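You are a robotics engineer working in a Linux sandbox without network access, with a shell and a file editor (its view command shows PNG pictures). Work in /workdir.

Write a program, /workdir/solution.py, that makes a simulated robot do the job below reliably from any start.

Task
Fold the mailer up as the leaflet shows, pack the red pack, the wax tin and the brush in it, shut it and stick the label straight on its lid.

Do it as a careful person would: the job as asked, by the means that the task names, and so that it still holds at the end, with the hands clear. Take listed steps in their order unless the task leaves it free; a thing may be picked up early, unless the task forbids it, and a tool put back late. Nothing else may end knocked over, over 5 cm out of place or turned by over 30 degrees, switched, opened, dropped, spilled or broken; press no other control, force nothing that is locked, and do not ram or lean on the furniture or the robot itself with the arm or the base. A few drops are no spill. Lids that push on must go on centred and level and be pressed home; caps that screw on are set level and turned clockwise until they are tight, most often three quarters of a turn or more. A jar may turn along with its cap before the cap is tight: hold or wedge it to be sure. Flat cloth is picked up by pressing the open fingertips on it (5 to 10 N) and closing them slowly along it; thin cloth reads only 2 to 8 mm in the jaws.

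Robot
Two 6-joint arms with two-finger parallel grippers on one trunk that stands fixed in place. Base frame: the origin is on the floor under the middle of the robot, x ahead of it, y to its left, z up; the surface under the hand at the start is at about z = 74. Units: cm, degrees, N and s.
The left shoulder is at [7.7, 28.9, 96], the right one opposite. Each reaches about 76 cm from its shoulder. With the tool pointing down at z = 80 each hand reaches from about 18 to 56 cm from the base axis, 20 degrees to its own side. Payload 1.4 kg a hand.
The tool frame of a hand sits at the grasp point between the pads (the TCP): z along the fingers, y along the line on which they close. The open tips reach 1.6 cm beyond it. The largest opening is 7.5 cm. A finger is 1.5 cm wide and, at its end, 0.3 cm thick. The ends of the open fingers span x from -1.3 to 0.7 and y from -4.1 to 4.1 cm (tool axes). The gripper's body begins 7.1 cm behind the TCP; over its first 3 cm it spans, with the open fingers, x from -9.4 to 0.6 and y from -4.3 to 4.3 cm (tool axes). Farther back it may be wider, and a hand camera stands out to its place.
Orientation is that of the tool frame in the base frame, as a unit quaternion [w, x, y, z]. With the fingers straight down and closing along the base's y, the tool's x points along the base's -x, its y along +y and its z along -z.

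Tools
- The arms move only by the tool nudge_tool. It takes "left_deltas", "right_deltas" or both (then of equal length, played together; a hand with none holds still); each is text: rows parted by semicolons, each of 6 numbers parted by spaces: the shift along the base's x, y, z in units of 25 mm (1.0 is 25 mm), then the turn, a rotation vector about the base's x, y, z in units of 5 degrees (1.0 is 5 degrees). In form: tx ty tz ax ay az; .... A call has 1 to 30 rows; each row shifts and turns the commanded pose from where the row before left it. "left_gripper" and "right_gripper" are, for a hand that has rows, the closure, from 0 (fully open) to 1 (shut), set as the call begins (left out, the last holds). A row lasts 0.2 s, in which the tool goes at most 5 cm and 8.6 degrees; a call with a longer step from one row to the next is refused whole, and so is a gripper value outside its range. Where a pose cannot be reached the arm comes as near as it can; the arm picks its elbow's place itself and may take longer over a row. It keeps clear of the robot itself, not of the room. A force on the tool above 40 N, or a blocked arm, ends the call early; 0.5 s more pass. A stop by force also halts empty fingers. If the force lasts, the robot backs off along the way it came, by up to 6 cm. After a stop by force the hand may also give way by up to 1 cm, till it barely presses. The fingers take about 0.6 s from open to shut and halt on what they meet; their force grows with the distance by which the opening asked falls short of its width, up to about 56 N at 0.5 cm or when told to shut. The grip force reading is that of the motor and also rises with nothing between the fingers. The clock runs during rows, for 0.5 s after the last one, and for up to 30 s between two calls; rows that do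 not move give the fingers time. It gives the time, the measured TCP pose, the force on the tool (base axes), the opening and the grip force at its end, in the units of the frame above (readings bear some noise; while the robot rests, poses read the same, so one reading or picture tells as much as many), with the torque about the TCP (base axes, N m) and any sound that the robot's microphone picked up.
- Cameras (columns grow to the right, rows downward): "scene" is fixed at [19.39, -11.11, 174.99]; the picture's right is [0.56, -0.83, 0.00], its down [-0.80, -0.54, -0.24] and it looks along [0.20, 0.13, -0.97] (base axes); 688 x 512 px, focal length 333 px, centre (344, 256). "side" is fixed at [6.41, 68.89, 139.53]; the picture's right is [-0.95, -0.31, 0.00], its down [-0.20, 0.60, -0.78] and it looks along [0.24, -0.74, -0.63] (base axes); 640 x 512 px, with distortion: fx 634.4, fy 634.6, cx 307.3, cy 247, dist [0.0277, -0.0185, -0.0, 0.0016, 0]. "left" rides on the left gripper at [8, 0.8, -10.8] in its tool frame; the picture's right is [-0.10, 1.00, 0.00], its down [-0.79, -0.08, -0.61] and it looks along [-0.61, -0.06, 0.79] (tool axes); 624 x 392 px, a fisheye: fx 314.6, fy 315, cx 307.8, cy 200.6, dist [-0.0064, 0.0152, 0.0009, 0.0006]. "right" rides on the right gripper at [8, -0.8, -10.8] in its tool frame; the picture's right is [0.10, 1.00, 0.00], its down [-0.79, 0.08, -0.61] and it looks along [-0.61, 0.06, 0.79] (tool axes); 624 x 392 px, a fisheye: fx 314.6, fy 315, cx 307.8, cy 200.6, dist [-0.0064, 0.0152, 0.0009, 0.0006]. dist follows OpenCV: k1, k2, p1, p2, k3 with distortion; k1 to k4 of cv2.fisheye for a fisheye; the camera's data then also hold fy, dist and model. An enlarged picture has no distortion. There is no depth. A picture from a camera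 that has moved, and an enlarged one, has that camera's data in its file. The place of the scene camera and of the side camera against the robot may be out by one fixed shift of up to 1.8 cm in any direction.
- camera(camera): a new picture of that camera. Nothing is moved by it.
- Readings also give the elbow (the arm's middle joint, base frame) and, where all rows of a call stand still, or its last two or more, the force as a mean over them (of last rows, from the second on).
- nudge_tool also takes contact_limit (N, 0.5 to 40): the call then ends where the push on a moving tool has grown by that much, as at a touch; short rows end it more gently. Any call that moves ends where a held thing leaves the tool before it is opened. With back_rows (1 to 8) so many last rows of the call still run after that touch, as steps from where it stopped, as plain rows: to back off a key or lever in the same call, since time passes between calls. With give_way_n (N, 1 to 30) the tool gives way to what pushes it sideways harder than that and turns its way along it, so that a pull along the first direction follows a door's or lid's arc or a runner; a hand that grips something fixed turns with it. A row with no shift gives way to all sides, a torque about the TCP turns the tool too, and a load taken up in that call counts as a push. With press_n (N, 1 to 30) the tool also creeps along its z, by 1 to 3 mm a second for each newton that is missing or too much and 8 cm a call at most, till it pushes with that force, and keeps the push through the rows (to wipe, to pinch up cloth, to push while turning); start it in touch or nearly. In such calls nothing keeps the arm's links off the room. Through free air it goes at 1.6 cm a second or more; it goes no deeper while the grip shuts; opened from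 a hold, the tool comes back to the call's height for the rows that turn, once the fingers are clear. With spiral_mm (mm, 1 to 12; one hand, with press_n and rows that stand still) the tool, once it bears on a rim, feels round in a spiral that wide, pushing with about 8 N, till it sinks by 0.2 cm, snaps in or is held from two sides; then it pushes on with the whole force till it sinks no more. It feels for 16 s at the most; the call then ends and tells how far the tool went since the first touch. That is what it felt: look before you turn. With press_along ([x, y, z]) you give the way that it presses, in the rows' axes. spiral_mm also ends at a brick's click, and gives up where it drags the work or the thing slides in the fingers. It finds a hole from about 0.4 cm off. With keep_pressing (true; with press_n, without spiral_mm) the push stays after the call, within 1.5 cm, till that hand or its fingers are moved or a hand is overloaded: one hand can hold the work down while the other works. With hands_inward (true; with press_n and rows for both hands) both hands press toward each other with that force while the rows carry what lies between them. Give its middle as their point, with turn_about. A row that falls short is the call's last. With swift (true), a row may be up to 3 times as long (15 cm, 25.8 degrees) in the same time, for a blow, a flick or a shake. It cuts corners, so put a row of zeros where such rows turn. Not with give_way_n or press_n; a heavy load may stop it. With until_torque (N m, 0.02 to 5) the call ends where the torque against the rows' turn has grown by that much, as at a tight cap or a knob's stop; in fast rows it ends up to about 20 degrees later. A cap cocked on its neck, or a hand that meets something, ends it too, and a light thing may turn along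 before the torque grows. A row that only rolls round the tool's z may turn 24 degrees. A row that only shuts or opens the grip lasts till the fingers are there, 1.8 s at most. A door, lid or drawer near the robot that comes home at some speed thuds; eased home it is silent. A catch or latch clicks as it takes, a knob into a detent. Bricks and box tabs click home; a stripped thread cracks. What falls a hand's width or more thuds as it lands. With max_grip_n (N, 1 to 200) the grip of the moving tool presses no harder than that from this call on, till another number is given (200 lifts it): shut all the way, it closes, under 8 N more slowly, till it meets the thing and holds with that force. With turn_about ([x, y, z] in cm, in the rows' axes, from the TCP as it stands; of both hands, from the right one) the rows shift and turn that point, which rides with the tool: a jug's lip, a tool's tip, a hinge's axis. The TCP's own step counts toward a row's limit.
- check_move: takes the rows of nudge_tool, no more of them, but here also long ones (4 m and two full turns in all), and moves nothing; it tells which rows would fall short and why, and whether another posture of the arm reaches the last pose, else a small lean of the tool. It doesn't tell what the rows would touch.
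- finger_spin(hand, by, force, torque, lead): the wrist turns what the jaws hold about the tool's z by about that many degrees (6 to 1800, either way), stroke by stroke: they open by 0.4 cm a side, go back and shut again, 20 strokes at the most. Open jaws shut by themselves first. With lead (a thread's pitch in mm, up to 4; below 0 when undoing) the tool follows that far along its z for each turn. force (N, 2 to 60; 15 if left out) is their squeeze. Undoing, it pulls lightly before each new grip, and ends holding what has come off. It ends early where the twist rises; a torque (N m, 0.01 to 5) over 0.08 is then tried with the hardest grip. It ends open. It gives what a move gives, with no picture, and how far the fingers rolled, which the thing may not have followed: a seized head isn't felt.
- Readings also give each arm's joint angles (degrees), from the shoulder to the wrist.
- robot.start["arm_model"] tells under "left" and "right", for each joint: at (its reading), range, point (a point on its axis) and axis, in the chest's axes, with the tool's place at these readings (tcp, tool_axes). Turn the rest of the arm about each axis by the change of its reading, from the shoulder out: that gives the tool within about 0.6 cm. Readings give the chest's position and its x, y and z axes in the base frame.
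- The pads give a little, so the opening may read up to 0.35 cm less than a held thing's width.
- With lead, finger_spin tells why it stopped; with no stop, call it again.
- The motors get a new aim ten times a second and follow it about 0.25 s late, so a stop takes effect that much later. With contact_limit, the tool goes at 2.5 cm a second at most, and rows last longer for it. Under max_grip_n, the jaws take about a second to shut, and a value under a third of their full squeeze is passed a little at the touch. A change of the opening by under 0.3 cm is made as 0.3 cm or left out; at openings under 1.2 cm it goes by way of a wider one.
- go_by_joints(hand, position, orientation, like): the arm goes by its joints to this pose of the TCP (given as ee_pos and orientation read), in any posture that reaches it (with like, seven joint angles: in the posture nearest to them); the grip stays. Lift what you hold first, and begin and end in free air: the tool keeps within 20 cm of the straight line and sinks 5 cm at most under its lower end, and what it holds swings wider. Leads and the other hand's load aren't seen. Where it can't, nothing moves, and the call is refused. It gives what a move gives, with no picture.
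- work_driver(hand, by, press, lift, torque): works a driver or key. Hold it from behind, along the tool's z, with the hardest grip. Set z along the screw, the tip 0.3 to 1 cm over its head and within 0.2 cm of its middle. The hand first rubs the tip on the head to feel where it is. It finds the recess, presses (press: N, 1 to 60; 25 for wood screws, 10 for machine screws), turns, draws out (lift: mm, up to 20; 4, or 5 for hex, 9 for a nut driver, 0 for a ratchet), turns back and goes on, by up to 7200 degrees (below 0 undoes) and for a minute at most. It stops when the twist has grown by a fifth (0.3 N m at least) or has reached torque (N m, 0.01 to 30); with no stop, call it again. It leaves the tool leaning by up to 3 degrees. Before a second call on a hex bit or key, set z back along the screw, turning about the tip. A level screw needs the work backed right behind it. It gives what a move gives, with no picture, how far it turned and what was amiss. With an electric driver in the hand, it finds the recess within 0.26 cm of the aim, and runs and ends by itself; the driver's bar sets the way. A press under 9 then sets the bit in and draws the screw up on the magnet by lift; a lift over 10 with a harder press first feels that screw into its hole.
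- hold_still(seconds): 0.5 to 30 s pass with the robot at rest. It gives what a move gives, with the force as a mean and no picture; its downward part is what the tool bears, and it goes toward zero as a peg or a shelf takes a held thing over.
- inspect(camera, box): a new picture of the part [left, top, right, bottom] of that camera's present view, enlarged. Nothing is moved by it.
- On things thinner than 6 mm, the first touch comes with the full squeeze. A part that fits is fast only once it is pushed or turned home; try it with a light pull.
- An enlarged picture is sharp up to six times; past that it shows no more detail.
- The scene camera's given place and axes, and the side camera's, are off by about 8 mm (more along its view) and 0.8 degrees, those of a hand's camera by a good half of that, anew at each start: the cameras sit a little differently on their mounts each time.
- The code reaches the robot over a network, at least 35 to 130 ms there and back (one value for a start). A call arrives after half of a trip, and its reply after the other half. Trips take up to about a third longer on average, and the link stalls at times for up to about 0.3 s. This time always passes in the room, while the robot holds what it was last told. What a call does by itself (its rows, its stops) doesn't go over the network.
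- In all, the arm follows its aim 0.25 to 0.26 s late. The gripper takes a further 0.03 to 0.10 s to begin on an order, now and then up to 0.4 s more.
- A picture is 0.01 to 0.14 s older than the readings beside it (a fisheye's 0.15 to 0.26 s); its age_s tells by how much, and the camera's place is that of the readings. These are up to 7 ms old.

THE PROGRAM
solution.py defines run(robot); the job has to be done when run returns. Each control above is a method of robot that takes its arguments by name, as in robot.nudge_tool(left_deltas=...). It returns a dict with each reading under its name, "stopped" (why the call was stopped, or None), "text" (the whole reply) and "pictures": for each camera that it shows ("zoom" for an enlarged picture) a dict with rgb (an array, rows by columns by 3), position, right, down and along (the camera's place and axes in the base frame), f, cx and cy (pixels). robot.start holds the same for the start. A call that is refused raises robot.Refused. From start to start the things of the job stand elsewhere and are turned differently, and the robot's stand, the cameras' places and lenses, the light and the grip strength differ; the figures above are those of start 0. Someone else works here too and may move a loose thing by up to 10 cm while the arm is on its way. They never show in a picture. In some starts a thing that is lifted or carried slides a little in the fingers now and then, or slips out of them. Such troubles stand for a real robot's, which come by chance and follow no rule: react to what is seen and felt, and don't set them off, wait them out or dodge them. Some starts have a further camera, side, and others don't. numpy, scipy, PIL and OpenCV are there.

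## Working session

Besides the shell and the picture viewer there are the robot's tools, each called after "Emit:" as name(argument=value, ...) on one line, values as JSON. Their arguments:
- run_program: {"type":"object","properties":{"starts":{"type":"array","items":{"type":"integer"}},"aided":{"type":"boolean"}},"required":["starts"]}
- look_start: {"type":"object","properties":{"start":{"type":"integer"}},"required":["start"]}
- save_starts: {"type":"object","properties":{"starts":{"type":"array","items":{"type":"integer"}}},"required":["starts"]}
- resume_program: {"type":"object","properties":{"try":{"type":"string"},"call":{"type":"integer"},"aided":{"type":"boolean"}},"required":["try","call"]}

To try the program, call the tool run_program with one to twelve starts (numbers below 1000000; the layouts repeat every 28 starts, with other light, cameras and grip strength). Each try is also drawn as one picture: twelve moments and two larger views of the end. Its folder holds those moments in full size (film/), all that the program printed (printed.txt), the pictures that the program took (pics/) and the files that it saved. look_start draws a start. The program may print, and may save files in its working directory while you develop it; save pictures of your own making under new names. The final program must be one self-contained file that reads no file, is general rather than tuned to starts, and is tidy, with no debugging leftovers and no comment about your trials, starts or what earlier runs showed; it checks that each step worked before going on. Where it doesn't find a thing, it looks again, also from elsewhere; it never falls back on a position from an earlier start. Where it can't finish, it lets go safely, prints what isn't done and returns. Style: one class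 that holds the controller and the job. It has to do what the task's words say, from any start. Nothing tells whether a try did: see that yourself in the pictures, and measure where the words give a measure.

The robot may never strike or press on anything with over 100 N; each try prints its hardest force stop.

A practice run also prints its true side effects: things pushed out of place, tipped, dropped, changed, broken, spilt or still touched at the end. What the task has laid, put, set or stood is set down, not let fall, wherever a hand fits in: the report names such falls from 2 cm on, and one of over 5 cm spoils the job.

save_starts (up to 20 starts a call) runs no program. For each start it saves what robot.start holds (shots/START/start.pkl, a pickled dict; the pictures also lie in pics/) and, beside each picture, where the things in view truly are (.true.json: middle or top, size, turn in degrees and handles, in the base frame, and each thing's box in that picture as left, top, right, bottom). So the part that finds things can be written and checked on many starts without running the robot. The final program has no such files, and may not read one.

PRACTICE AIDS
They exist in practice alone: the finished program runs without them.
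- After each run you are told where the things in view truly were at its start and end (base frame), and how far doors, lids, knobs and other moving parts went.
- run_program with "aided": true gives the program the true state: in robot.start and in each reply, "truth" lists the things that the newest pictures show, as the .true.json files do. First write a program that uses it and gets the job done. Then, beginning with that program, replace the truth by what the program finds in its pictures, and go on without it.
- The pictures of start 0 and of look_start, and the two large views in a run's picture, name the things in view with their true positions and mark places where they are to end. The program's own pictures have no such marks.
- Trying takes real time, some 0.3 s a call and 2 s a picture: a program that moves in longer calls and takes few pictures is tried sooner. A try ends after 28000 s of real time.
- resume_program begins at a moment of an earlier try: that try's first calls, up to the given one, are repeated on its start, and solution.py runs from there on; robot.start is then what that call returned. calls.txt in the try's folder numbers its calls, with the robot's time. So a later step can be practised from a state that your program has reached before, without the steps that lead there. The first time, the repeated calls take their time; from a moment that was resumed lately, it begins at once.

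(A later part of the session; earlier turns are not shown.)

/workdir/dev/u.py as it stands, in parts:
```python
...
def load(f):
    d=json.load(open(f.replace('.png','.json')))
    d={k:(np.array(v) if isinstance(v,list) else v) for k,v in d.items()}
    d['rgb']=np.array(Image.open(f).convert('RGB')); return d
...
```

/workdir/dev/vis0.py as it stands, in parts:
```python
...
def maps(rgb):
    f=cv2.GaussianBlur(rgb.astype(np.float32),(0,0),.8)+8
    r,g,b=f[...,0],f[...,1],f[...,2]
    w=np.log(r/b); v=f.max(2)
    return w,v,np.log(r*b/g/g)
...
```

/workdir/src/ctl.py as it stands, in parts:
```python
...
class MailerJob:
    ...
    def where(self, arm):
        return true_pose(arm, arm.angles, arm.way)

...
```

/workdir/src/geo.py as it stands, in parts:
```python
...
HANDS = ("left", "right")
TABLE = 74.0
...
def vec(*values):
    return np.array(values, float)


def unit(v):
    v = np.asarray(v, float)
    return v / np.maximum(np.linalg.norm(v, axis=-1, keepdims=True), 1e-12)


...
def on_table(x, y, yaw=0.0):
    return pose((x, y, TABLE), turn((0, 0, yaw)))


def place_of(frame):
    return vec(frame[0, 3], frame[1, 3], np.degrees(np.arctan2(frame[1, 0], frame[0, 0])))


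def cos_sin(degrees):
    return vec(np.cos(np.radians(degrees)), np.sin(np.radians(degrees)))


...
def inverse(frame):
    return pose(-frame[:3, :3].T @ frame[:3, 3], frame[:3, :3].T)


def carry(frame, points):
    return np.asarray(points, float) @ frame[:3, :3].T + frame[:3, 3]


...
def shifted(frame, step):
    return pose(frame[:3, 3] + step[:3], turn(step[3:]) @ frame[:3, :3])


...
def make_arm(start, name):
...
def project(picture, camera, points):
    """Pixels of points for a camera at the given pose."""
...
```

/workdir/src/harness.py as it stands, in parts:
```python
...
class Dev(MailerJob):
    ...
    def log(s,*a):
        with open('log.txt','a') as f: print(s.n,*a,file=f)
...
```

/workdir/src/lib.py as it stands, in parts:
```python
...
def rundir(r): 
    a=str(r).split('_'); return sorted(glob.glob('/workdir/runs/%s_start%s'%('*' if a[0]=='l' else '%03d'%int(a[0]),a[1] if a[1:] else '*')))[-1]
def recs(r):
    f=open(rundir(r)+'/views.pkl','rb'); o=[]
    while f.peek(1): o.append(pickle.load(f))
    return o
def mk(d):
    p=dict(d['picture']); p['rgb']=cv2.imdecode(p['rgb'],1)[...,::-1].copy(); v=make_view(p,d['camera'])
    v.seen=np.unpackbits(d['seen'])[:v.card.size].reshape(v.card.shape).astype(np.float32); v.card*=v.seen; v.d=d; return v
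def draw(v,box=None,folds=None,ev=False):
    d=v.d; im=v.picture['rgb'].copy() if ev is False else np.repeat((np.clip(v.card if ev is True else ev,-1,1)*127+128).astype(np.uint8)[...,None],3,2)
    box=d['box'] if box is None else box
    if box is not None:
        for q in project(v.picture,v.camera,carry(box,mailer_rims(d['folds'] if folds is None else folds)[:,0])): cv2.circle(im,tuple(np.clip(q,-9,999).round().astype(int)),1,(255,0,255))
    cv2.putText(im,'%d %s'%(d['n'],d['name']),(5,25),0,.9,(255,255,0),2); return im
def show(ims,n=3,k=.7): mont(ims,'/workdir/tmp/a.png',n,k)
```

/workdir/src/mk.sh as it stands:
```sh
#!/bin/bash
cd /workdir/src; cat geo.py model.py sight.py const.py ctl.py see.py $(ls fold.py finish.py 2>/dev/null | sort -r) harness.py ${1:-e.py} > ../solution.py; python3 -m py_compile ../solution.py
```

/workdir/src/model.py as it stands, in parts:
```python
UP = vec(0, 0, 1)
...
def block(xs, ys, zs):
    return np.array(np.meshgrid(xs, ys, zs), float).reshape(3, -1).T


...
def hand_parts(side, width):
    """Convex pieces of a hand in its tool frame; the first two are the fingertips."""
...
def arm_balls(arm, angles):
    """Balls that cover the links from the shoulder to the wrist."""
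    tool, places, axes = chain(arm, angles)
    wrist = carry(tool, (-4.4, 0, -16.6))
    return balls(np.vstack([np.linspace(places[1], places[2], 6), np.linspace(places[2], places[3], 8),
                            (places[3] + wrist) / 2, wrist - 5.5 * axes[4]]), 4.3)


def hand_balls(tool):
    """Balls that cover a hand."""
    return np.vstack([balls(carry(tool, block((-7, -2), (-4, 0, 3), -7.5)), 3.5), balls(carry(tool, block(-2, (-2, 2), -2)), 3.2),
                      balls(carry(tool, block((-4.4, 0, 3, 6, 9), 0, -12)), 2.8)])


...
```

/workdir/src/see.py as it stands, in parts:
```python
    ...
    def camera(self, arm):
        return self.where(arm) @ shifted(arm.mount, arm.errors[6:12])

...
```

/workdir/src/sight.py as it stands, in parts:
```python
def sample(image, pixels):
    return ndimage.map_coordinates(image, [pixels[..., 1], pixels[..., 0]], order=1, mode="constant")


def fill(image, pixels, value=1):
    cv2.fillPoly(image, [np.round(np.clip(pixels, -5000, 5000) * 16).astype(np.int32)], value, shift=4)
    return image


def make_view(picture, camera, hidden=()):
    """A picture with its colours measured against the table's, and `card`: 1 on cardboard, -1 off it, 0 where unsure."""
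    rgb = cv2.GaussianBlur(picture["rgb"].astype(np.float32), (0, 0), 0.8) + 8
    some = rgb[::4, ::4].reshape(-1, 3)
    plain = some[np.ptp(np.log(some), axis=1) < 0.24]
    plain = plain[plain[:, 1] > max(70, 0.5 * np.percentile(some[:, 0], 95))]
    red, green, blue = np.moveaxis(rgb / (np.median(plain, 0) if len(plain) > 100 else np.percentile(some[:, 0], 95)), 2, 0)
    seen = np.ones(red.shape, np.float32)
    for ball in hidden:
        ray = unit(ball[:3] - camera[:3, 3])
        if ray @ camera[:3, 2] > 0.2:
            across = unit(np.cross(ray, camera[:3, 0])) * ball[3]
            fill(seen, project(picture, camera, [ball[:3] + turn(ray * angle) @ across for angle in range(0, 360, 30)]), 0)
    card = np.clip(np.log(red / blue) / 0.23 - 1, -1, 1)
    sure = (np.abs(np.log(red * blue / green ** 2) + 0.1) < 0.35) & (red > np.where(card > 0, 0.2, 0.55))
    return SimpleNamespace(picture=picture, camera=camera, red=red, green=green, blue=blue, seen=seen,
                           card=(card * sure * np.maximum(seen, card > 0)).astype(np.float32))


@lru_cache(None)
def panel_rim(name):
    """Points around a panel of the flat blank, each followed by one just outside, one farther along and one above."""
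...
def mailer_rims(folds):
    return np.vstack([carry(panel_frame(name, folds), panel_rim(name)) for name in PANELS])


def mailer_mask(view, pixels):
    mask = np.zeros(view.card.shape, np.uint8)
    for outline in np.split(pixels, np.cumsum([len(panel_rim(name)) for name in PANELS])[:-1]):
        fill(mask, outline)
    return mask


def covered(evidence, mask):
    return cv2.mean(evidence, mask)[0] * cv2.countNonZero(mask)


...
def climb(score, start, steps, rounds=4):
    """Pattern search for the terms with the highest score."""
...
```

Emit:
run_program(starts=[14,17,1,16], aided=true)

```text
start 14: the program ran to its end; ended at 149 s after 74 calls; force stops 0; side effects: none; picture: runs/094_start14/film.png
truly, at the start (base frame, cm): mailer middle [27.2, 16.4, 74.1], turned -111.0 degrees; red pack middle [52.1, -19.0, 74.8], turned 16.0 degrees; mailer inside top [27.6, 16.3, 74.3], turned -111.0 degrees; wax tin middle [34.4, -13.0, 74.8], turned -175.0 degrees; brush middle [42.8, -9.8, 74.9], turned -169.0 degrees; label middle [32.1, 49.1, 81.5], turned -57.0 degrees; mailer right back ear middle [31.1, 2.2, 74.1], turned to 0.0 degrees (shut 90.0, open 0.0); mailer right lid wing middle [39.7, 0.0, 74.1], turned to 0.0 degrees (shut 90.0, open 0.0); mailer right inner wall middle [20.2, -2.2, 74.1], turned to 0.0 degrees (shut 90.0, open 0.0); mailer right wall top middle [21.4, 1.0, 74.1], turned to 0.0 degrees (shut 90.0, open 0.0); mailer right outer wall middle [22.7, 4.3, 74.1], turned to -0.0 degrees (shut 90.0, open 0.0); mailer back wall middle [35.5, 13.3, 74.1], turned to -0.0 degrees (shut 90.0, open 0.0); mailer front wall middle [19.0, 19.5, 74.1], turned to 0.0 degrees (shut 90.0, open 0.0); mailer left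 outer wall middle [31.8, 28.6, 74.1], turned to -0.0 degrees (shut 90.0, open 0.0); mailer left back ear middle [39.5, 24.6, 74.1], turned to 0.0 degrees (shut 90.0, open 0.0); mailer left front ear middle [23.3, 30.7, 74.1], turned to -0.0 degrees (shut 90.0, open 0.0)
truly, at the end (base frame, cm): mailer middle [27.2, 16.4, 74.1], turned -111.0 degrees; red pack middle [52.1, -19.0, 74.8], turned 16.0 degrees; mailer inside top [27.6, 16.3, 74.3], turned -111.0 degrees; wax tin middle [34.4, -13.0, 74.8], turned -175.0 degrees; brush middle [42.8, -9.8, 74.9], turned -169.0 degrees; label middle [32.1, 49.1, 81.5], turned -57.0 degrees; label feeder middle [35.5, 51.2, 77.7], turned -57.0 degrees; mailer left inner wall middle [34.2, 35.1, 74.1], turned to 0.0 degrees (shut 90.0, open 0.0); mailer left wall top middle [33.0, 31.9, 74.1], turned to 0.0 degrees (shut 90.0, open 0.0); mailer left outer wall middle [31.8, 28.6, 74.1], turned to -0.0 degrees (shut 90.0, open 0.0); mailer left front ear middle [23.3, 30.7, 74.1], turned to -0.0 degrees (shut 90.0, open 0.0); mailer left back ear middle [39.5, 24.6, 74.1], turned to 0.0 degrees (shut 90.0, open 0.0); mailer left lid wing middle [47.4, 20.6, 74.1], turned to 0.0 degrees (shut 90.0, open 0.0); mailer front wall middle [19.0, 19.5, 74.1], turned to 0.0 degrees (shut 90.0, open 0.0); mailer back wall middle [35.5, 13.3, 74.1], turned to -0.0 degrees (shut 90.0, open 0.0); mailer lid middle [43.5, 10.3, 74.1], turned to -0.0 degrees (shut 90.0, open 0.0)
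truly, parts that move: mailer right back ear turns from 90 (shut) to 0 (open) degrees: 0 at the start, 0 to 0 on the way, 0 at the end; mailer right lid wing turns from 90 (shut) to 0 (open) degrees: 0 at the start, 0 to 0 on the way, 0 at the end; mailer right inner wall turns from 90 (shut) to 0 (open) degrees: 0 at the start, 0 to 0 on the way, 0 at the end; mailer right wall top turns from 90 (shut) to 0 (open) degrees: 0 at the start, 0 to 0 on the way, 0 at the end; mailer right outer wall turns from 90 (shut) to 0 (open) degrees: -0 at the start, -0 to -0 on the way, -0 at the end; mailer back wall turns from 90 (shut) to 0 (open) degrees: -0 at the start, -0 to -0 on the way, -0 at the end; mailer front wall turns from 90 (shut) to 0 (open) degrees: 0 at the start, 0 to 0 on the way, 0 at the end; mailer left outer wall turns from 90 (shut) to 0 (open) degrees: -0 at the start, -0 to -0 on the way, -0 at the end
57 [ 26.73  16.41 -20.3 ] [ 27.2  16.4 -21. ] 218.55459022521973
[ 0.24  0.72  0.5   2.4  -0.03 -0.15  0.27 -0.63 -0.35  0.82  0.16  0.26]
[ 0.4   0.47 -0.39  0.87  0.8   2.23  0.2   0.15 -0.01 -0.22 -0.16 -0.08]

start 17: the program ran to its end; ended at 140 s after 71 calls; force stops 0; side effects: none; picture: runs/094_start17/film.png
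truly, at the start (base frame, cm): mailer middle [32.8, 17.3, 74.1], turned -73.0 degrees; red pack middle [42.9, -16.6, 74.8], turned 66.0 degrees; mailer inside top [33.2, 17.4, 74.3], turned -73.0 degrees; wax tin middle [50.8, -2.6, 74.8], turned -151.0 degrees; brush middle [51.4, -17.9, 74.9], turned 176.0 degrees; label middle [46.1, 45.8, 81.5], turned -92.0 degrees; mailer left outer wall middle [29.1, 29.7, 74.1], turned to -0.0 degrees (shut 90.0, open 0.0); mailer left wall top middle [28.1, 33.1, 74.1], turned to 0.0 degrees (shut 90.0, open 0.0); mailer left front ear middle [21.1, 26.3, 74.1], turned to -0.0 degrees (shut 90.0, open 0.0); mailer left back ear middle [37.6, 31.3, 74.1], turned to 0.0 degrees (shut 90.0, open 0.0); mailer left inner wall middle [27.1, 36.4, 74.1], turned to 0.0 degrees (shut 90.0, open 0.0); mailer front wall middle [24.4, 14.8, 74.1], turned to 0.0 degrees (shut 90.0, open 0.0); mailer back wall middle [41.3, 19.9, 74.1], turned to -0.0 degrees (shut 90.0, open 0.0); mailer left lid wing middle [46.4, 32.9, 74.1], turned to 0.0 degrees (shut 90.0, open 0.0); mailer lid middle [49.5, 22.4, 74.1], turned to -0.0 degrees (shut 90.0, open 0.0); mailer right outer wall middle [36.6, 4.9, 74.1], turned to -0.0 degrees (shut 90.0, open 0.0)
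truly, at the end (base frame, cm): mailer middle [32.8, 17.3, 74.1], turned -73.0 degrees; red pack middle [42.9, -16.6, 74.8], turned 66.0 degrees; mailer inside top [33.2, 17.4, 74.3], turned -73.0 degrees; wax tin middle [50.8, -2.6, 74.8], turned -151.0 degrees; brush middle [51.4, -17.9, 74.9], turned 176.0 degrees; label middle [46.1, 45.8, 81.5], turned -92.0 degrees; mailer left inner wall middle [27.1, 36.4, 74.1], turned to 0.0 degrees (shut 90.0, open 0.0); mailer left wall top middle [28.1, 33.1, 74.1], turned to 0.0 degrees (shut 90.0, open 0.0); mailer left back ear middle [37.6, 31.3, 74.1], turned to 0.0 degrees (shut 90.0, open 0.0); mailer left outer wall middle [29.1, 29.7, 74.1], turned to -0.0 degrees (shut 90.0, open 0.0); label feeder middle [50.1, 45.7, 77.7], turned -92.0 degrees; mailer left lid wing middle [46.4, 32.9, 74.1], turned to 0.0 degrees (shut 90.0, open 0.0); mailer left front ear middle [21.1, 26.3, 74.1], turned to -0.0 degrees (shut 90.0, open 0.0); mailer back wall middle [41.3, 19.9, 74.1], turned to -0.0 degrees (shut 90.0, open 0.0); mailer lid middle [49.5, 22.4, 74.1], turned to -0.0 degrees (shut 90.0, open 0.0); mailer front wall middle [24.4, 14.8, 74.1], turned to 0.0 degrees (shut 90.0, open 0.0)
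truly, parts that move: mailer left outer wall turns from 90 (shut) to 0 (open) degrees: -0 at the start, -0 to -0 on the way, -0 at the end; mailer left wall top turns from 90 (shut) to 0 (open) degrees: 0 at the start, 0 to 0 on the way, 0 at the end; mailer left front ear turns from 90 (shut) to 0 (open) degrees: -0 at the start, -0 to -0 on the way, -0 at the end; mailer left back ear turns from 90 (shut) to 0 (open) degrees: 0 at the start, 0 to 0 on the way, 0 at the end; mailer left inner wall turns from 90 (shut) to 0 (open) degrees: 0 at the start, 0 to 0 on the way, 0 at the end; mailer front wall turns from 90 (shut) to 0 (open) degrees: 0 at the start, 0 to 0 on the way, 0 at the end; mailer back wall turns from 90 (shut) to 0 (open) degrees: -0 at the start, -0 to -0 on the way, -0 at the end; mailer left lid wing turns from 90 (shut) to 0 (open) degrees: 0 at the start, 0 to 0 on the way, 0 at the end
54 [31.61 17.64 16.91] [32.8 17.3 17. ] 202.04464888572693
[ 0.03  0.41  0.97  2.51  1.13 -1.02 -0.54 -0.11  0.43  0.35  0.03  0.16]
[ 0.08  0.81 -0.24  3.04 -1.27  0.86  0.78 -0.36 -0.53  0.25 -0.03 -0.03]

start 1: the program ran to its end; ended at 159 s after 80 calls; force stops 0; side effects: none; picture: runs/094_start1/film.png
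truly, at the start (base frame, cm): mailer middle [26.6, -4.7, 74.1], turned -121.0 degrees; red pack middle [24.3, -34.8, 74.8], turned -85.0 degrees; mailer inside top [27.0, -4.9, 74.3], turned -121.0 degrees; wax tin middle [34.0, -39.0, 74.8], turned -96.0 degrees; brush middle [49.6, -31.2, 74.9], turned 109.0 degrees; label middle [43.6, 18.7, 81.5], turned -90.0 degrees; mailer left outer wall middle [33.3, 6.5, 74.1], turned to -0.0 degrees (shut 90.0, open 0.0); mailer front wall middle [19.1, -0.2, 74.1], turned to 0.0 degrees (shut 90.0, open 0.0); mailer left front ear middle [25.3, 10.1, 74.1], turned to -0.0 degrees (shut 90.0, open 0.0); mailer left wall top middle [35.1, 9.5, 74.1], turned to 0.0 degrees (shut 90.0, open 0.0); mailer back wall middle [34.2, -9.2, 74.1], turned to -0.0 degrees (shut 90.0, open 0.0); mailer left back ear middle [40.2, 1.2, 74.1], turned to 0.0 degrees (shut 90.0, open 0.0); mailer right lid wing middle [36.0, -23.1, 74.1], turned to 0.0 degrees (shut 90.0, open 0.0); mailer left inner wall middle [36.8, 12.4, 74.1], turned to 0.0 degrees (shut 90.0, open 0.0); mailer right back ear middle [27.9, -19.4, 74.1], turned to 0.0 degrees (shut 90.0, open 0.0); mailer right front ear middle [13.0, -10.5, 74.1], turned to -0.0 degrees (shut 90.0, open 0.0)
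truly, at the end (base frame, cm): mailer middle [26.6, -4.7, 74.1], turned -121.0 degrees; red pack middle [24.3, -34.8, 74.8], turned -85.0 degrees; mailer inside top [27.0, -4.9, 74.3], turned -121.0 degrees; wax tin middle [34.0, -39.0, 74.8], turned -96.0 degrees; brush middle [49.6, -31.2, 74.9], turned 109.0 degrees; label middle [43.6, 18.7, 81.5], turned -90.0 degrees; mailer right lid wing middle [36.0, -23.1, 74.1], turned to 0.0 degrees (shut 90.0, open 0.0); mailer right back ear middle [27.9, -19.4, 74.1], turned to 0.0 degrees (shut 90.0, open 0.0); label feeder middle [47.7, 18.7, 77.7], turned -90.0 degrees; mailer right inner wall middle [16.4, -21.7, 74.1], turned to 0.0 degrees (shut 90.0, open 0.0); mailer right wall top middle [18.2, -18.8, 74.1], turned to 0.0 degrees (shut 90.0, open 0.0); mailer right outer wall middle [20.0, -15.8, 74.1], turned to -0.0 degrees (shut 90.0, open 0.0); mailer tuck flap middle [48.7, -17.8, 74.1], turned to -0.0 degrees (shut 90.0, open 0.0); mailer lid middle [41.6, -13.6, 74.1], turned to -0.0 degrees (shut 90.0, open 0.0); mailer left inner wall middle [36.8, 12.4, 74.1], turned to 0.0 degrees (shut 90.0, open 0.0); mailer left front ear middle [25.3, 10.1, 74.1], turned to -0.0 degrees (shut 90.0, open 0.0)
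truly, parts that move: mailer left outer wall turns from 90 (shut) to 0 (open) degrees: -0 at the start, -0 to -0 on the way, -0 at the end; mailer front wall turns from 90 (shut) to 0 (open) degrees: 0 at the start, 0 to 0 on the way, 0 at the end; mailer left front ear turns from 90 (shut) to 0 (open) degrees: -0 at the start, -0 to -0 on the way, -0 at the end; mailer left wall top turns from 90 (shut) to 0 (open) degrees: 0 at the start, 0 to 0 on the way, 0 at the end; mailer back wall turns from 90 (shut) to 0 (open) degrees: -0 at the start, -0 to -0 on the way, -0 at the end; mailer left back ear turns from 90 (shut) to 0 (open) degrees: 0 at the start, 0 to 0 on the way, 0 at the end; mailer right lid wing turns from 90 (shut) to 0 (open) degrees: 0 at the start, 0 to 0 on the way, 0 at the end; mailer left inner wall turns from 90 (shut) to 0 (open) degrees: 0 at the start, 0 to 0 on the way, 0 at the end
63 [ 26.56  -4.69 -31.04] [ 26.6  -4.7 -31. ] 237.10729718208313
[ 0.03  0.7   0.08  1.12 -0.09 -1.04  0.14 -0.36 -0.08  0.52 -0.08  0.23]
[ 0.07  0.46  0.22  0.3   0.63 -0.43  0.46 -0.28 -0.33  0.08  0.08  0.16]

start 16: the program ran to its end; ended at 151 s after 78 calls; force stops 0; side effects: none; picture: runs/094_start16/film.png
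truly, at the start (base frame, cm): mailer middle [37.0, -2.8, 74.1], turned -85.0 degrees; red pack middle [53.8, -33.6, 74.8], turned -20.0 degrees; mailer inside top [37.4, -2.7, 74.3], turned -85.0 degrees; wax tin middle [41.9, -31.0, 74.8], turned -118.0 degrees; brush middle [43.6, -39.8, 74.9], turned 23.0 degrees; label middle [43.7, 33.6, 81.5], turned -69.0 degrees; mailer right inner wall middle [38.7, -22.6, 74.1], turned to 0.0 degrees (shut 90.0, open 0.0); mailer right wall top middle [38.4, -19.2, 74.1], turned to 0.0 degrees (shut 90.0, open 0.0); mailer right outer wall middle [38.1, -15.7, 74.1], turned to -0.0 degrees (shut 90.0, open 0.0); mailer left front ear middle [27.3, 8.4, 74.1], turned to -0.0 degrees (shut 90.0, open 0.0); mailer right front ear middle [29.4, -15.5, 74.1], turned to -0.0 degrees (shut 90.0, open 0.0); mailer front wall middle [28.2, -3.6, 74.1], turned to 0.0 degrees (shut 90.0, open 0.0); mailer left outer wall middle [35.8, 10.2, 74.1], turned to -0.0 degrees (shut 90.0, open 0.0); mailer right back ear middle [46.7, -14.0, 74.1], turned to 0.0 degrees (shut 90.0, open 0.0); mailer left wall top middle [35.5, 13.6, 74.1], turned to 0.0 degrees (shut 90.0, open 0.0); mailer left inner wall middle [35.2, 17.1, 74.1], turned to 0.0 degrees (shut 90.0, open 0.0)
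truly, at the end (base frame, cm): mailer middle [37.0, -2.8, 74.1], turned -85.0 degrees; red pack middle [53.8, -33.6, 74.8], turned -20.0 degrees; mailer inside top [37.4, -2.7, 74.3], turned -85.0 degrees; wax tin middle [41.9, -31.0, 74.8], turned -118.0 degrees; brush middle [43.6, -39.8, 74.9], turned 23.0 degrees; label middle [43.7, 33.6, 81.5], turned -69.0 degrees; label feeder middle [47.5, 35.0, 77.7], turned -69.0 degrees; mailer right inner wall middle [38.7, -22.6, 74.1], turned to 0.0 degrees (shut 90.0, open 0.0); mailer right wall top middle [38.4, -19.2, 74.1], turned to 0.0 degrees (shut 90.0, open 0.0); mailer left inner wall middle [35.2, 17.1, 74.1], turned to 0.0 degrees (shut 90.0, open 0.0); mailer right front ear middle [29.4, -15.5, 74.1], turned to -0.0 degrees (shut 90.0, open 0.0); mailer right outer wall middle [38.1, -15.7, 74.1], turned to -0.0 degrees (shut 90.0, open 0.0); mailer left wall top middle [35.5, 13.6, 74.1], turned to 0.0 degrees (shut 90.0, open 0.0); mailer right back ear middle [46.7, -14.0, 74.1], turned to 0.0 degrees (shut 90.0, open 0.0); mailer left outer wall middle [35.8, 10.2, 74.1], turned to -0.0 degrees (shut 90.0, open 0.0); mailer left front ear middle [27.3, 8.4, 74.1], turned to -0.0 degrees (shut 90.0, open 0.0)
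truly, parts that move: mailer right inner wall turns from 90 (shut) to 0 (open) degrees: 0 at the start, 0 to 0 on the way, 0 at the end; mailer right wall top turns from 90 (shut) to 0 (open) degrees: 0 at the start, 0 to 0 on the way, 0 at the end; mailer right outer wall turns from 90 (shut) to 0 (open) degrees: -0 at the start, -0 to -0 on the way, -0 at the end; mailer left front ear turns from 90 (shut) to 0 (open) degrees: -0 at the start, -0 to -0 on the way, -0 at the end; mailer right front ear turns from 90 (shut) to 0 (open) degrees: -0 at the start, -0 to -0 on the way, -0 at the end; mailer front wall turns from 90 (shut) to 0 (open) degrees: 0 at the start, 0 to 0 on the way, 0 at the end; mailer left outer wall turns from 90 (shut) to 0 (open) degrees: -0 at the start, -0 to -0 on the way, -0 at the end; mailer right back ear turns from 90 (shut) to 0 (open) degrees: 0 at the start, 0 to 0 on the way, 0 at the end
61 [36.38 -3.34  4.44] [37.  -2.8  5. ] 221.83220648765564
[-0.6   0.73  0.01  4.69 -4.29  3.28 -0.03  0.37  0.37  1.72  0.36 -0.21]
[-0.25  0.6   0.33 -1.39  0.41  3.2  -0.57  0.23  0.23 -1.12 -0.36  0.34]
```

```bash
cd /workdir/src; cat ../runs/094_*/log.txt; python3 -c "
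from lib import *
V=[mk(recs('94_%d'%s)[i]) for s in(1,14,17,16) for i in (-8,-6,-4,-3)]
show([draw(v) for v in V],4,.68)"
```

```text
60 calibrated 0.9117371646771714 26
61 scene 174 1.0 [ 0.55 -0.08  0.44  0.06  0.08 -0.44]
63 scene 55 0.9821428571428571 [-0.3   0.2   0.13 -0.05 -0.23 -0.01]
54 calibrated 0.8453766527083979 23
55 scene 166 0.9325842696629213 [ 0.46  0.01  0.55  0.    0.06 -0.61]
57 scene 163 0.9878787878787879 [ 0.24 -0.01 -0.02 -0.02  0.11  0.04]
58 calibrated 1.0212142365002423 25
59 scene 251 0.9881889763779528 [-0.3  -1.81  0.94  0.78 -0.39  0.35]
61 scene 292 0.9965870307167235 [-0.09 -0.49 -0.14  0.26 -0.03 -0.09]
51 calibrated 0.801646887668754 21
52 scene 234 0.9957446808510638 [ 0.23  0.1   0.78 -0.26  0.39 -0.31]
54 scene 293 1.0 [ 0.08 -0.13 -0.04  0.08  0.06 -0.03]
```

View /workdir/tmp/a.png

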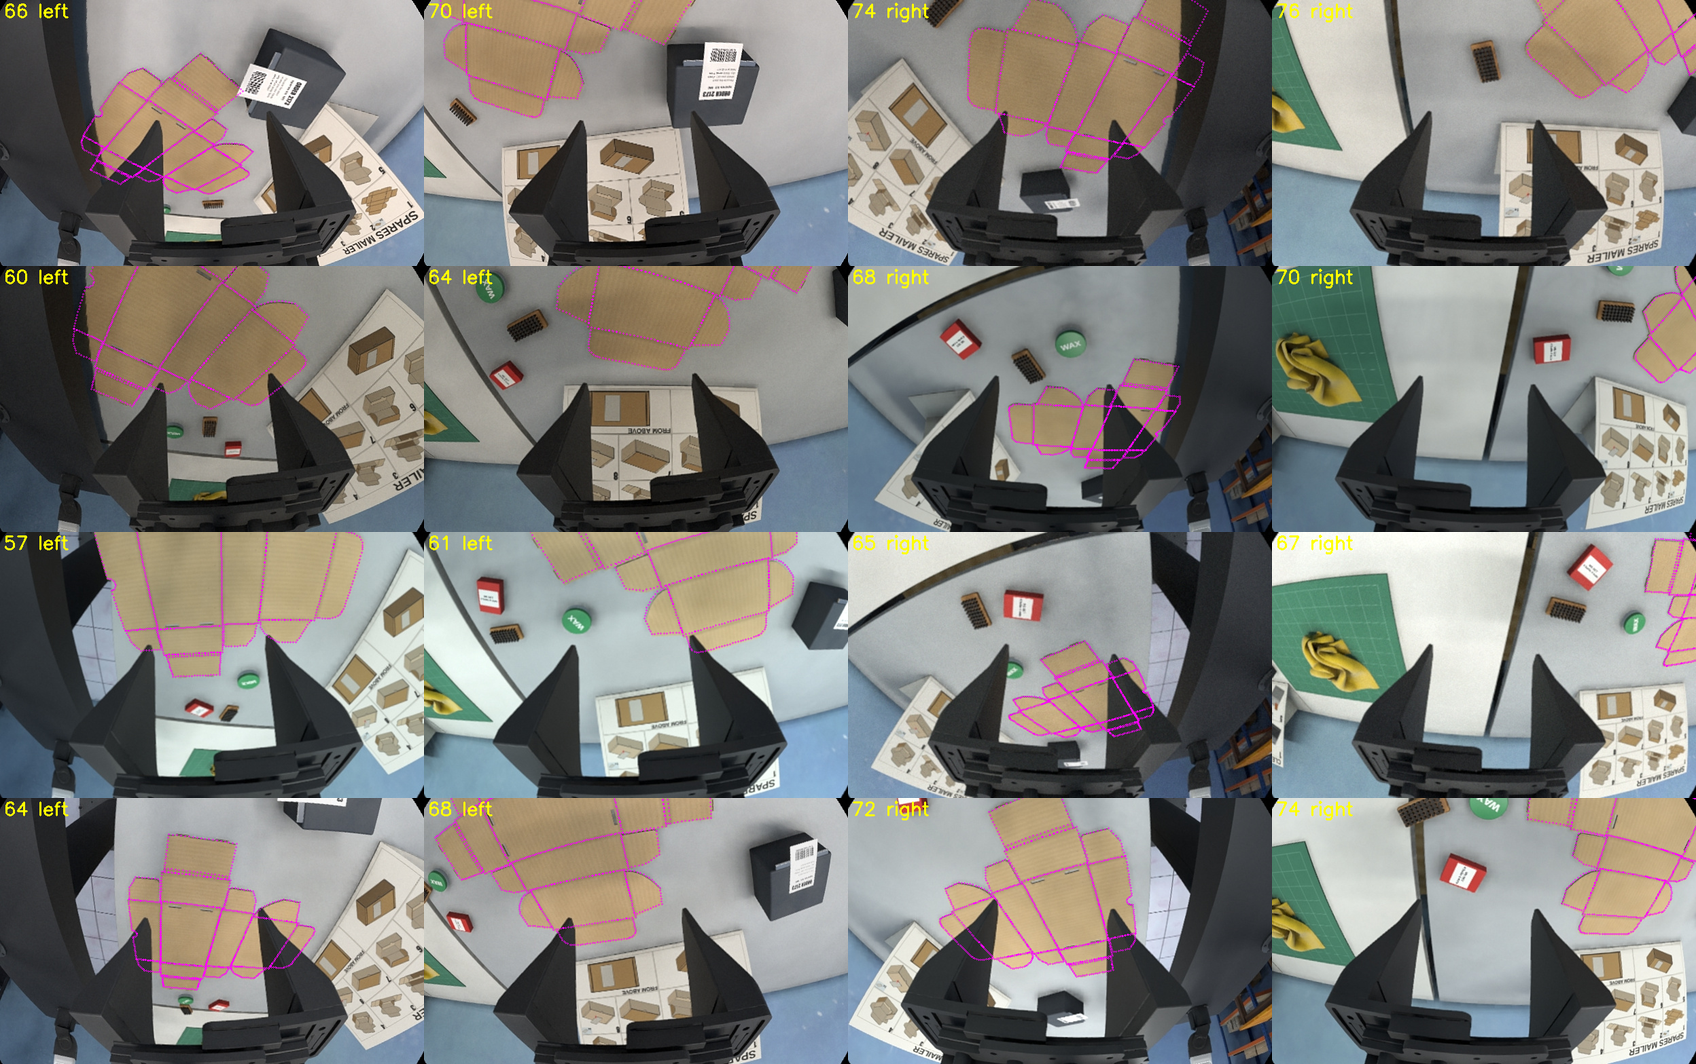

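```bash
cd /workdir/src; cat >> model.py <<'E'


ITEMS = ("red pack", "wax tin", "brush")
LABEL = vec(8.5, 5.0)
# Corner points of the loose things, each in a frame on the table under its middle, and their foot's middle for the leaflet.
SOLIDS = {
    "red pack": block((-3.1, 3.1), (-2.25, 2.25), (0, 1.7)),
    "wax tin": np.array([(*2.5 * cos_sin(angle), z) for angle in range(0, 360, 20) for z in (0, 1.7)]),
    "brush": np.vstack([block((-3.5, 3.5), (-1.7, 1.7), (0, 1.0)), block((-3.1, 3.1), (-1.4, 1.4), 1.8)]),
    "label feeder": block((-5.9, 5.9), (-6, 6), (0, 7.5)),
    "leaflet": np.vstack([block(0, (-20, 20), 0), block(12, (-20, 20), 26.5)]),
}


@lru_cache(None)
def solid_points(name):
    """Points on and in a loose thing, about a centimetre apart."""
    corners = SOLIDS[name]
    if name == "leaflet":
        return np.linspace(np.linspace(*corners[:2], 25), np.linspace(*corners[2:], 25), 18).reshape(-1, 3)
    grid = block(*(np.linspace(low, high, int(high - low) + 1) for low, high in zip(corners.min(0), corners.max(0))))
    faces = ConvexHull(corners).equations
    return np.vstack([corners, grid[np.abs((grid @ faces[:, :3].T + faces[:, 3]).max(1)) < 0.3]])
E
cat >> sight.py <<'E'


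def evidence(view, name):
    """For each pixel, from -1 to 1, how much it looks like the named thing; 0 where it is hidden."""
    if name not in view.maps:
        redness, warmth = np.log(view.red / view.green), np.log(view.red / view.blue)
        dark = np.minimum((0.5 - np.maximum(view.red, view.green)) / 0.08, (redness + 0.3) / 0.1)
        likeness = {
            "red pack": lambda: np.minimum((redness - 0.55) / 0.2, (redness - 0.7 * warmth) / 0.1),
            "wax tin": lambda: np.minimum((-redness - 0.28) / 0.12, (warmth - redness) / 0.06),
            "brush": lambda: np.minimum(np.maximum(dark, (redness - 0.3) / 0.05), (0.2 + 0.6 * warmth - redness) / 0.1),
            "label feeder": lambda: np.where(view.green > 1.15, 0, dark + 0.6),
            "label": lambda: np.minimum((view.blue - 0.8) / 0.2, (0.3 - warmth) / 0.2),
            "leaflet": lambda: (warmth - 0.07) / 0.05 * (view.red > 0.5),
            "table": lambda: np.minimum((0.15 - np.abs(warmth) - np.abs(redness)) / 0.05, (view.green - 0.55) / 0.1),
        }[name]()
        view.maps[name] = (np.clip(likeness, -1, 1) * view.seen).astype(np.float32)
    return view.maps[name]


def top_view(views, name, height):
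    """The share of the views in which each place of GRID, at this height, looks like the named thing."""
    found, seen = 0, 0.3
    for view in views:
        points = GRID + UP * height
        pixels = project(view.picture, view.camera, points)
        rays = view.camera[:3, 3] - points
        weight = sample(view.seen, pixels) * unit(rays)[..., 2] ** 2 * (rays @ view.camera[:3, 2] < 0)
        found, seen = found + weight * (sample(evidence(view, name), pixels) + 1) / 2, seen + weight
    return found / seen


def solid_mask(view, points):
    pixels = project(view.picture, view.camera, points)
    mask = np.zeros(view.card.shape, np.uint8)
    if ((points - view.camera[:3, 3]) @ view.camera[:3, 2]).min() <= 0:
        return mask
    return fill(mask, cv2.convexHull(pixels.astype(np.float32))[:, 0])


def fit_solid(views, name, places, floor=0.0):
    """The best of the places for a loose thing, refined, and the share of its picture there that looks like it."""
    points = solid_points(name) + UP * floor

    def score(place, maps=lambda view: evidence(view, name)):
        return sum(covered(maps(view), solid_mask(view, carry(on_table(*place), points))) for view in views)

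    place, best = climb(score, max(places, key=score), (1, 1, 10), 5)
    return on_table(*place), (1 + best / score(place, lambda view: view.seen)) / 2 if best else 0.0


def find_thing(views, name, allowed=True, floor=0.0):
    """Where a loose thing stands, or None."""
    size = SOLIDS[name].max(0)
    found = top_view(views, name, size[2] - 0.3 + floor)
    radius = np.linalg.norm(block(*[np.arange(-12, 12.1, 0.5)] * 2, 0), axis=1).reshape(49, 49)
    inside = radius < size[1]
    around = ndimage.percentile_filter(found, 75 if size[0] > 5 else 97, footprint=np.abs(radius - 1.2 * size[0] - 1.2) < 0.25)
    score = (cv2.filter2D(found, -1, inside / inside.sum()) - around) * allowed
    if score.max() < 0.12:
        return None
    middle = GRID[np.unravel_index(score.argmax(), score.shape)]
    views = sorted(views, key=lambda view: -covered(view.seen * (evidence(view, name) > 0), solid_mask(view, SOLIDS[name] + middle)))
    frame, share = fit_solid(views[:3], name, block(*middle[:2], np.arange(-90, 90, 20)), floor)
    return frame if share > 0.4 else None


def find_leaflet(views, box):
    """Where the leaflet stands behind the blank."""
    for view in views:
        evidence(view, "leaflet")[mailer_mask(view, project(view.picture, view.camera, carry(box, mailer_rims({})[:, 0]))) > 0] = -1
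    return fit_solid(views, "leaflet", block(box[0, 3] + np.arange(28, 50, 5), np.arange(-24, 25, 8), (-20, 0, 20)))[0]
E
python3 - <<'E'
s=open('sight.py').read()
a=s.index("    for ball in hidden:"); b=s.index("    card = np.clip")
s=s[:a]+s[b:]
s=s.replace('''    seen = np.ones(red.shape, np.float32)
''','')
a=s.index("    return SimpleNamespace(picture=picture"); b=s.index("@lru_cache(None)\ndef panel_rim")
s=s[:a]+'''    view = SimpleNamespace(picture=picture, camera=camera, red=red, green=green, blue=blue, maps={},
                           card=(card * sure).astype(np.float32), seen=(rgb.max(2) > 16).astype(np.float32))
    for points in hidden:
        view.seen[solid_mask(view, points) > 0] = 0
    view.card *= np.maximum(view.seen, card > 0)
    return view


'''+s[b:]
s=s.replace('''    pixels = project(view.picture, view.camera, points)
    mask = np.zeros(view.card.shape, np.uint8)
    if ((points - view.camera[:3, 3]) @ view.camera[:3, 2]).min() <= 0:
        return mask
    return fill(mask, cv2.convexHull(pixels.astype(np.float32))[:, 0])
''','''    mask = np.zeros(view.card.shape, np.uint8)
    points = points[unit(points - view.camera[:3, 3]) @ view.camera[:3, 2] > 0.25]
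    if len(points) < 3:
        return mask
    return fill(mask, cv2.convexHull(project(view.picture, view.camera, points).astype(np.float32))[:, 0])
''')
s="\n\nGRID = np.stack(np.meshgrid(np.arange(12, 78, 0.5), np.arange(-52, 66, 0.5), TABLE, indexing=\"ij\"), -1)[:, :, 0]\n"+s
s+='''

def robot_cover(arm, tool, own):
    """Clouds of points whose hulls cover what an arm hides, from its own camera or from another."""
    fingers = [part.points * vec(1, 1, 1) for part in hand_parts(arm.side, round(arm.width, 1))[:6]]
    clouds = [carry(tool, (points[:, None] + block((0, 0.4), (-0.25, 0.4), (0, 0.3)) * vec(1, np.sign(points[:, 1].mean()), 1)).reshape(-1, 3))
              for points in fingers]
    clouds.append(carry(tool, block((-9.4, -4, 0.6), np.linspace(-7.5, 7.5, 5), (-9, -5))))
    if not own:
        spikes = unit(block(*[(-1, 0, 1)] * 3))
        clouds += [ball[:3] + spikes * (ball[3] + 1) for ball in np.vstack([arm_balls(arm, arm.angles), hand_balls(tool)[8:]])]
    return clouds + [block((4, 16.7), arm.side * (y + vec(0, 2.5, 5)), (79.2, 86.2)) for y in range(0, 42, 4)]
'''.replace(" * vec(1, 1, 1)","")
open('sight.py','w').write(s)
E
cat > t2.py <<'E'
from lib import *
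ims=[]
for s in (1,14,17,16):
    R=recs('94_%d'%s); d=R[-1]; G=d['box']@inverse(d['tbox']); st=pickle.load(open(rundir('94_%d'%s)+'/start.pkl','rb')); V=[]
    for r in R[-9:]:
        v=mk(r); V.append(v)
        if r['name'] in HANDS:
            a=make_arm(st,r['name']); a.width=7.5; S=pickle.load(open(glob.glob(rundir('94_%d'%s)+'/state*.pkl')[0],'rb'))['arms'][r['name']]
            v.seen*=make_view(v.picture,v.camera,robot_cover(a,v.camera@inverse(shifted(S.mount,S.errors[6:12])),True)).seen
    t=time.time(); F={}
    for n in SOLIDS:
        f=F[n]=find_thing(V,n) if n!='leaflet' else find_leaflet([V[3],V[7]],d['box']); T=d['truth'].get(n) or d['truth']['mailer leaflet']
        print(s,n,None if f is None else place_of(inverse(G@on_table(*T['centre'][:2],T['yaw']+90))@f),'%.1f'%(time.time()-t),T if n=='leaflet' else '')
    for v in (V[3],V[5],V[7]):
        im=(v.picture['rgb']*(.5+.5*v.seen[...,None])).astype(np.uint8)
        for n,f in F.items():
            if f is not None: cv2.drawContours(im,cv2.findContours(solid_mask(v,carry(f,solid_points(n))),0,1)[0],-1,(255,0,255))
        ims.append(im)
    ims.append(cv2.resize((top_view(V,'table',0)[::-1,::-1]*255).astype(np.uint8),(624,392)))
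show(ims,4,.55)
E
python3 t2.py
```

```text
1 red pack [-0.11  0.05  0.04] 0.2 
1 wax tin [-0.1   0.37 35.42] 0.4 
1 brush [  0.48   0.14 177.92] 0.7 
1 label feeder [-37.67  -5.78  -7.46] 0.9 Traceback (most recent call last):
  File "/workdir/src/t2.py", line 12, in <module>
    f=F[n]=find_thing(V,n) if n!='leaflet' else find_leaflet([V[3],V[7]],d['box']); T=d['truth'].get(n) or d['truth']['mailer leaflet']
                                                                                                           ~~~~~~~~~~^^^^^^^^^^^^^^^^^^
KeyError: 'mailer leaflet'
```

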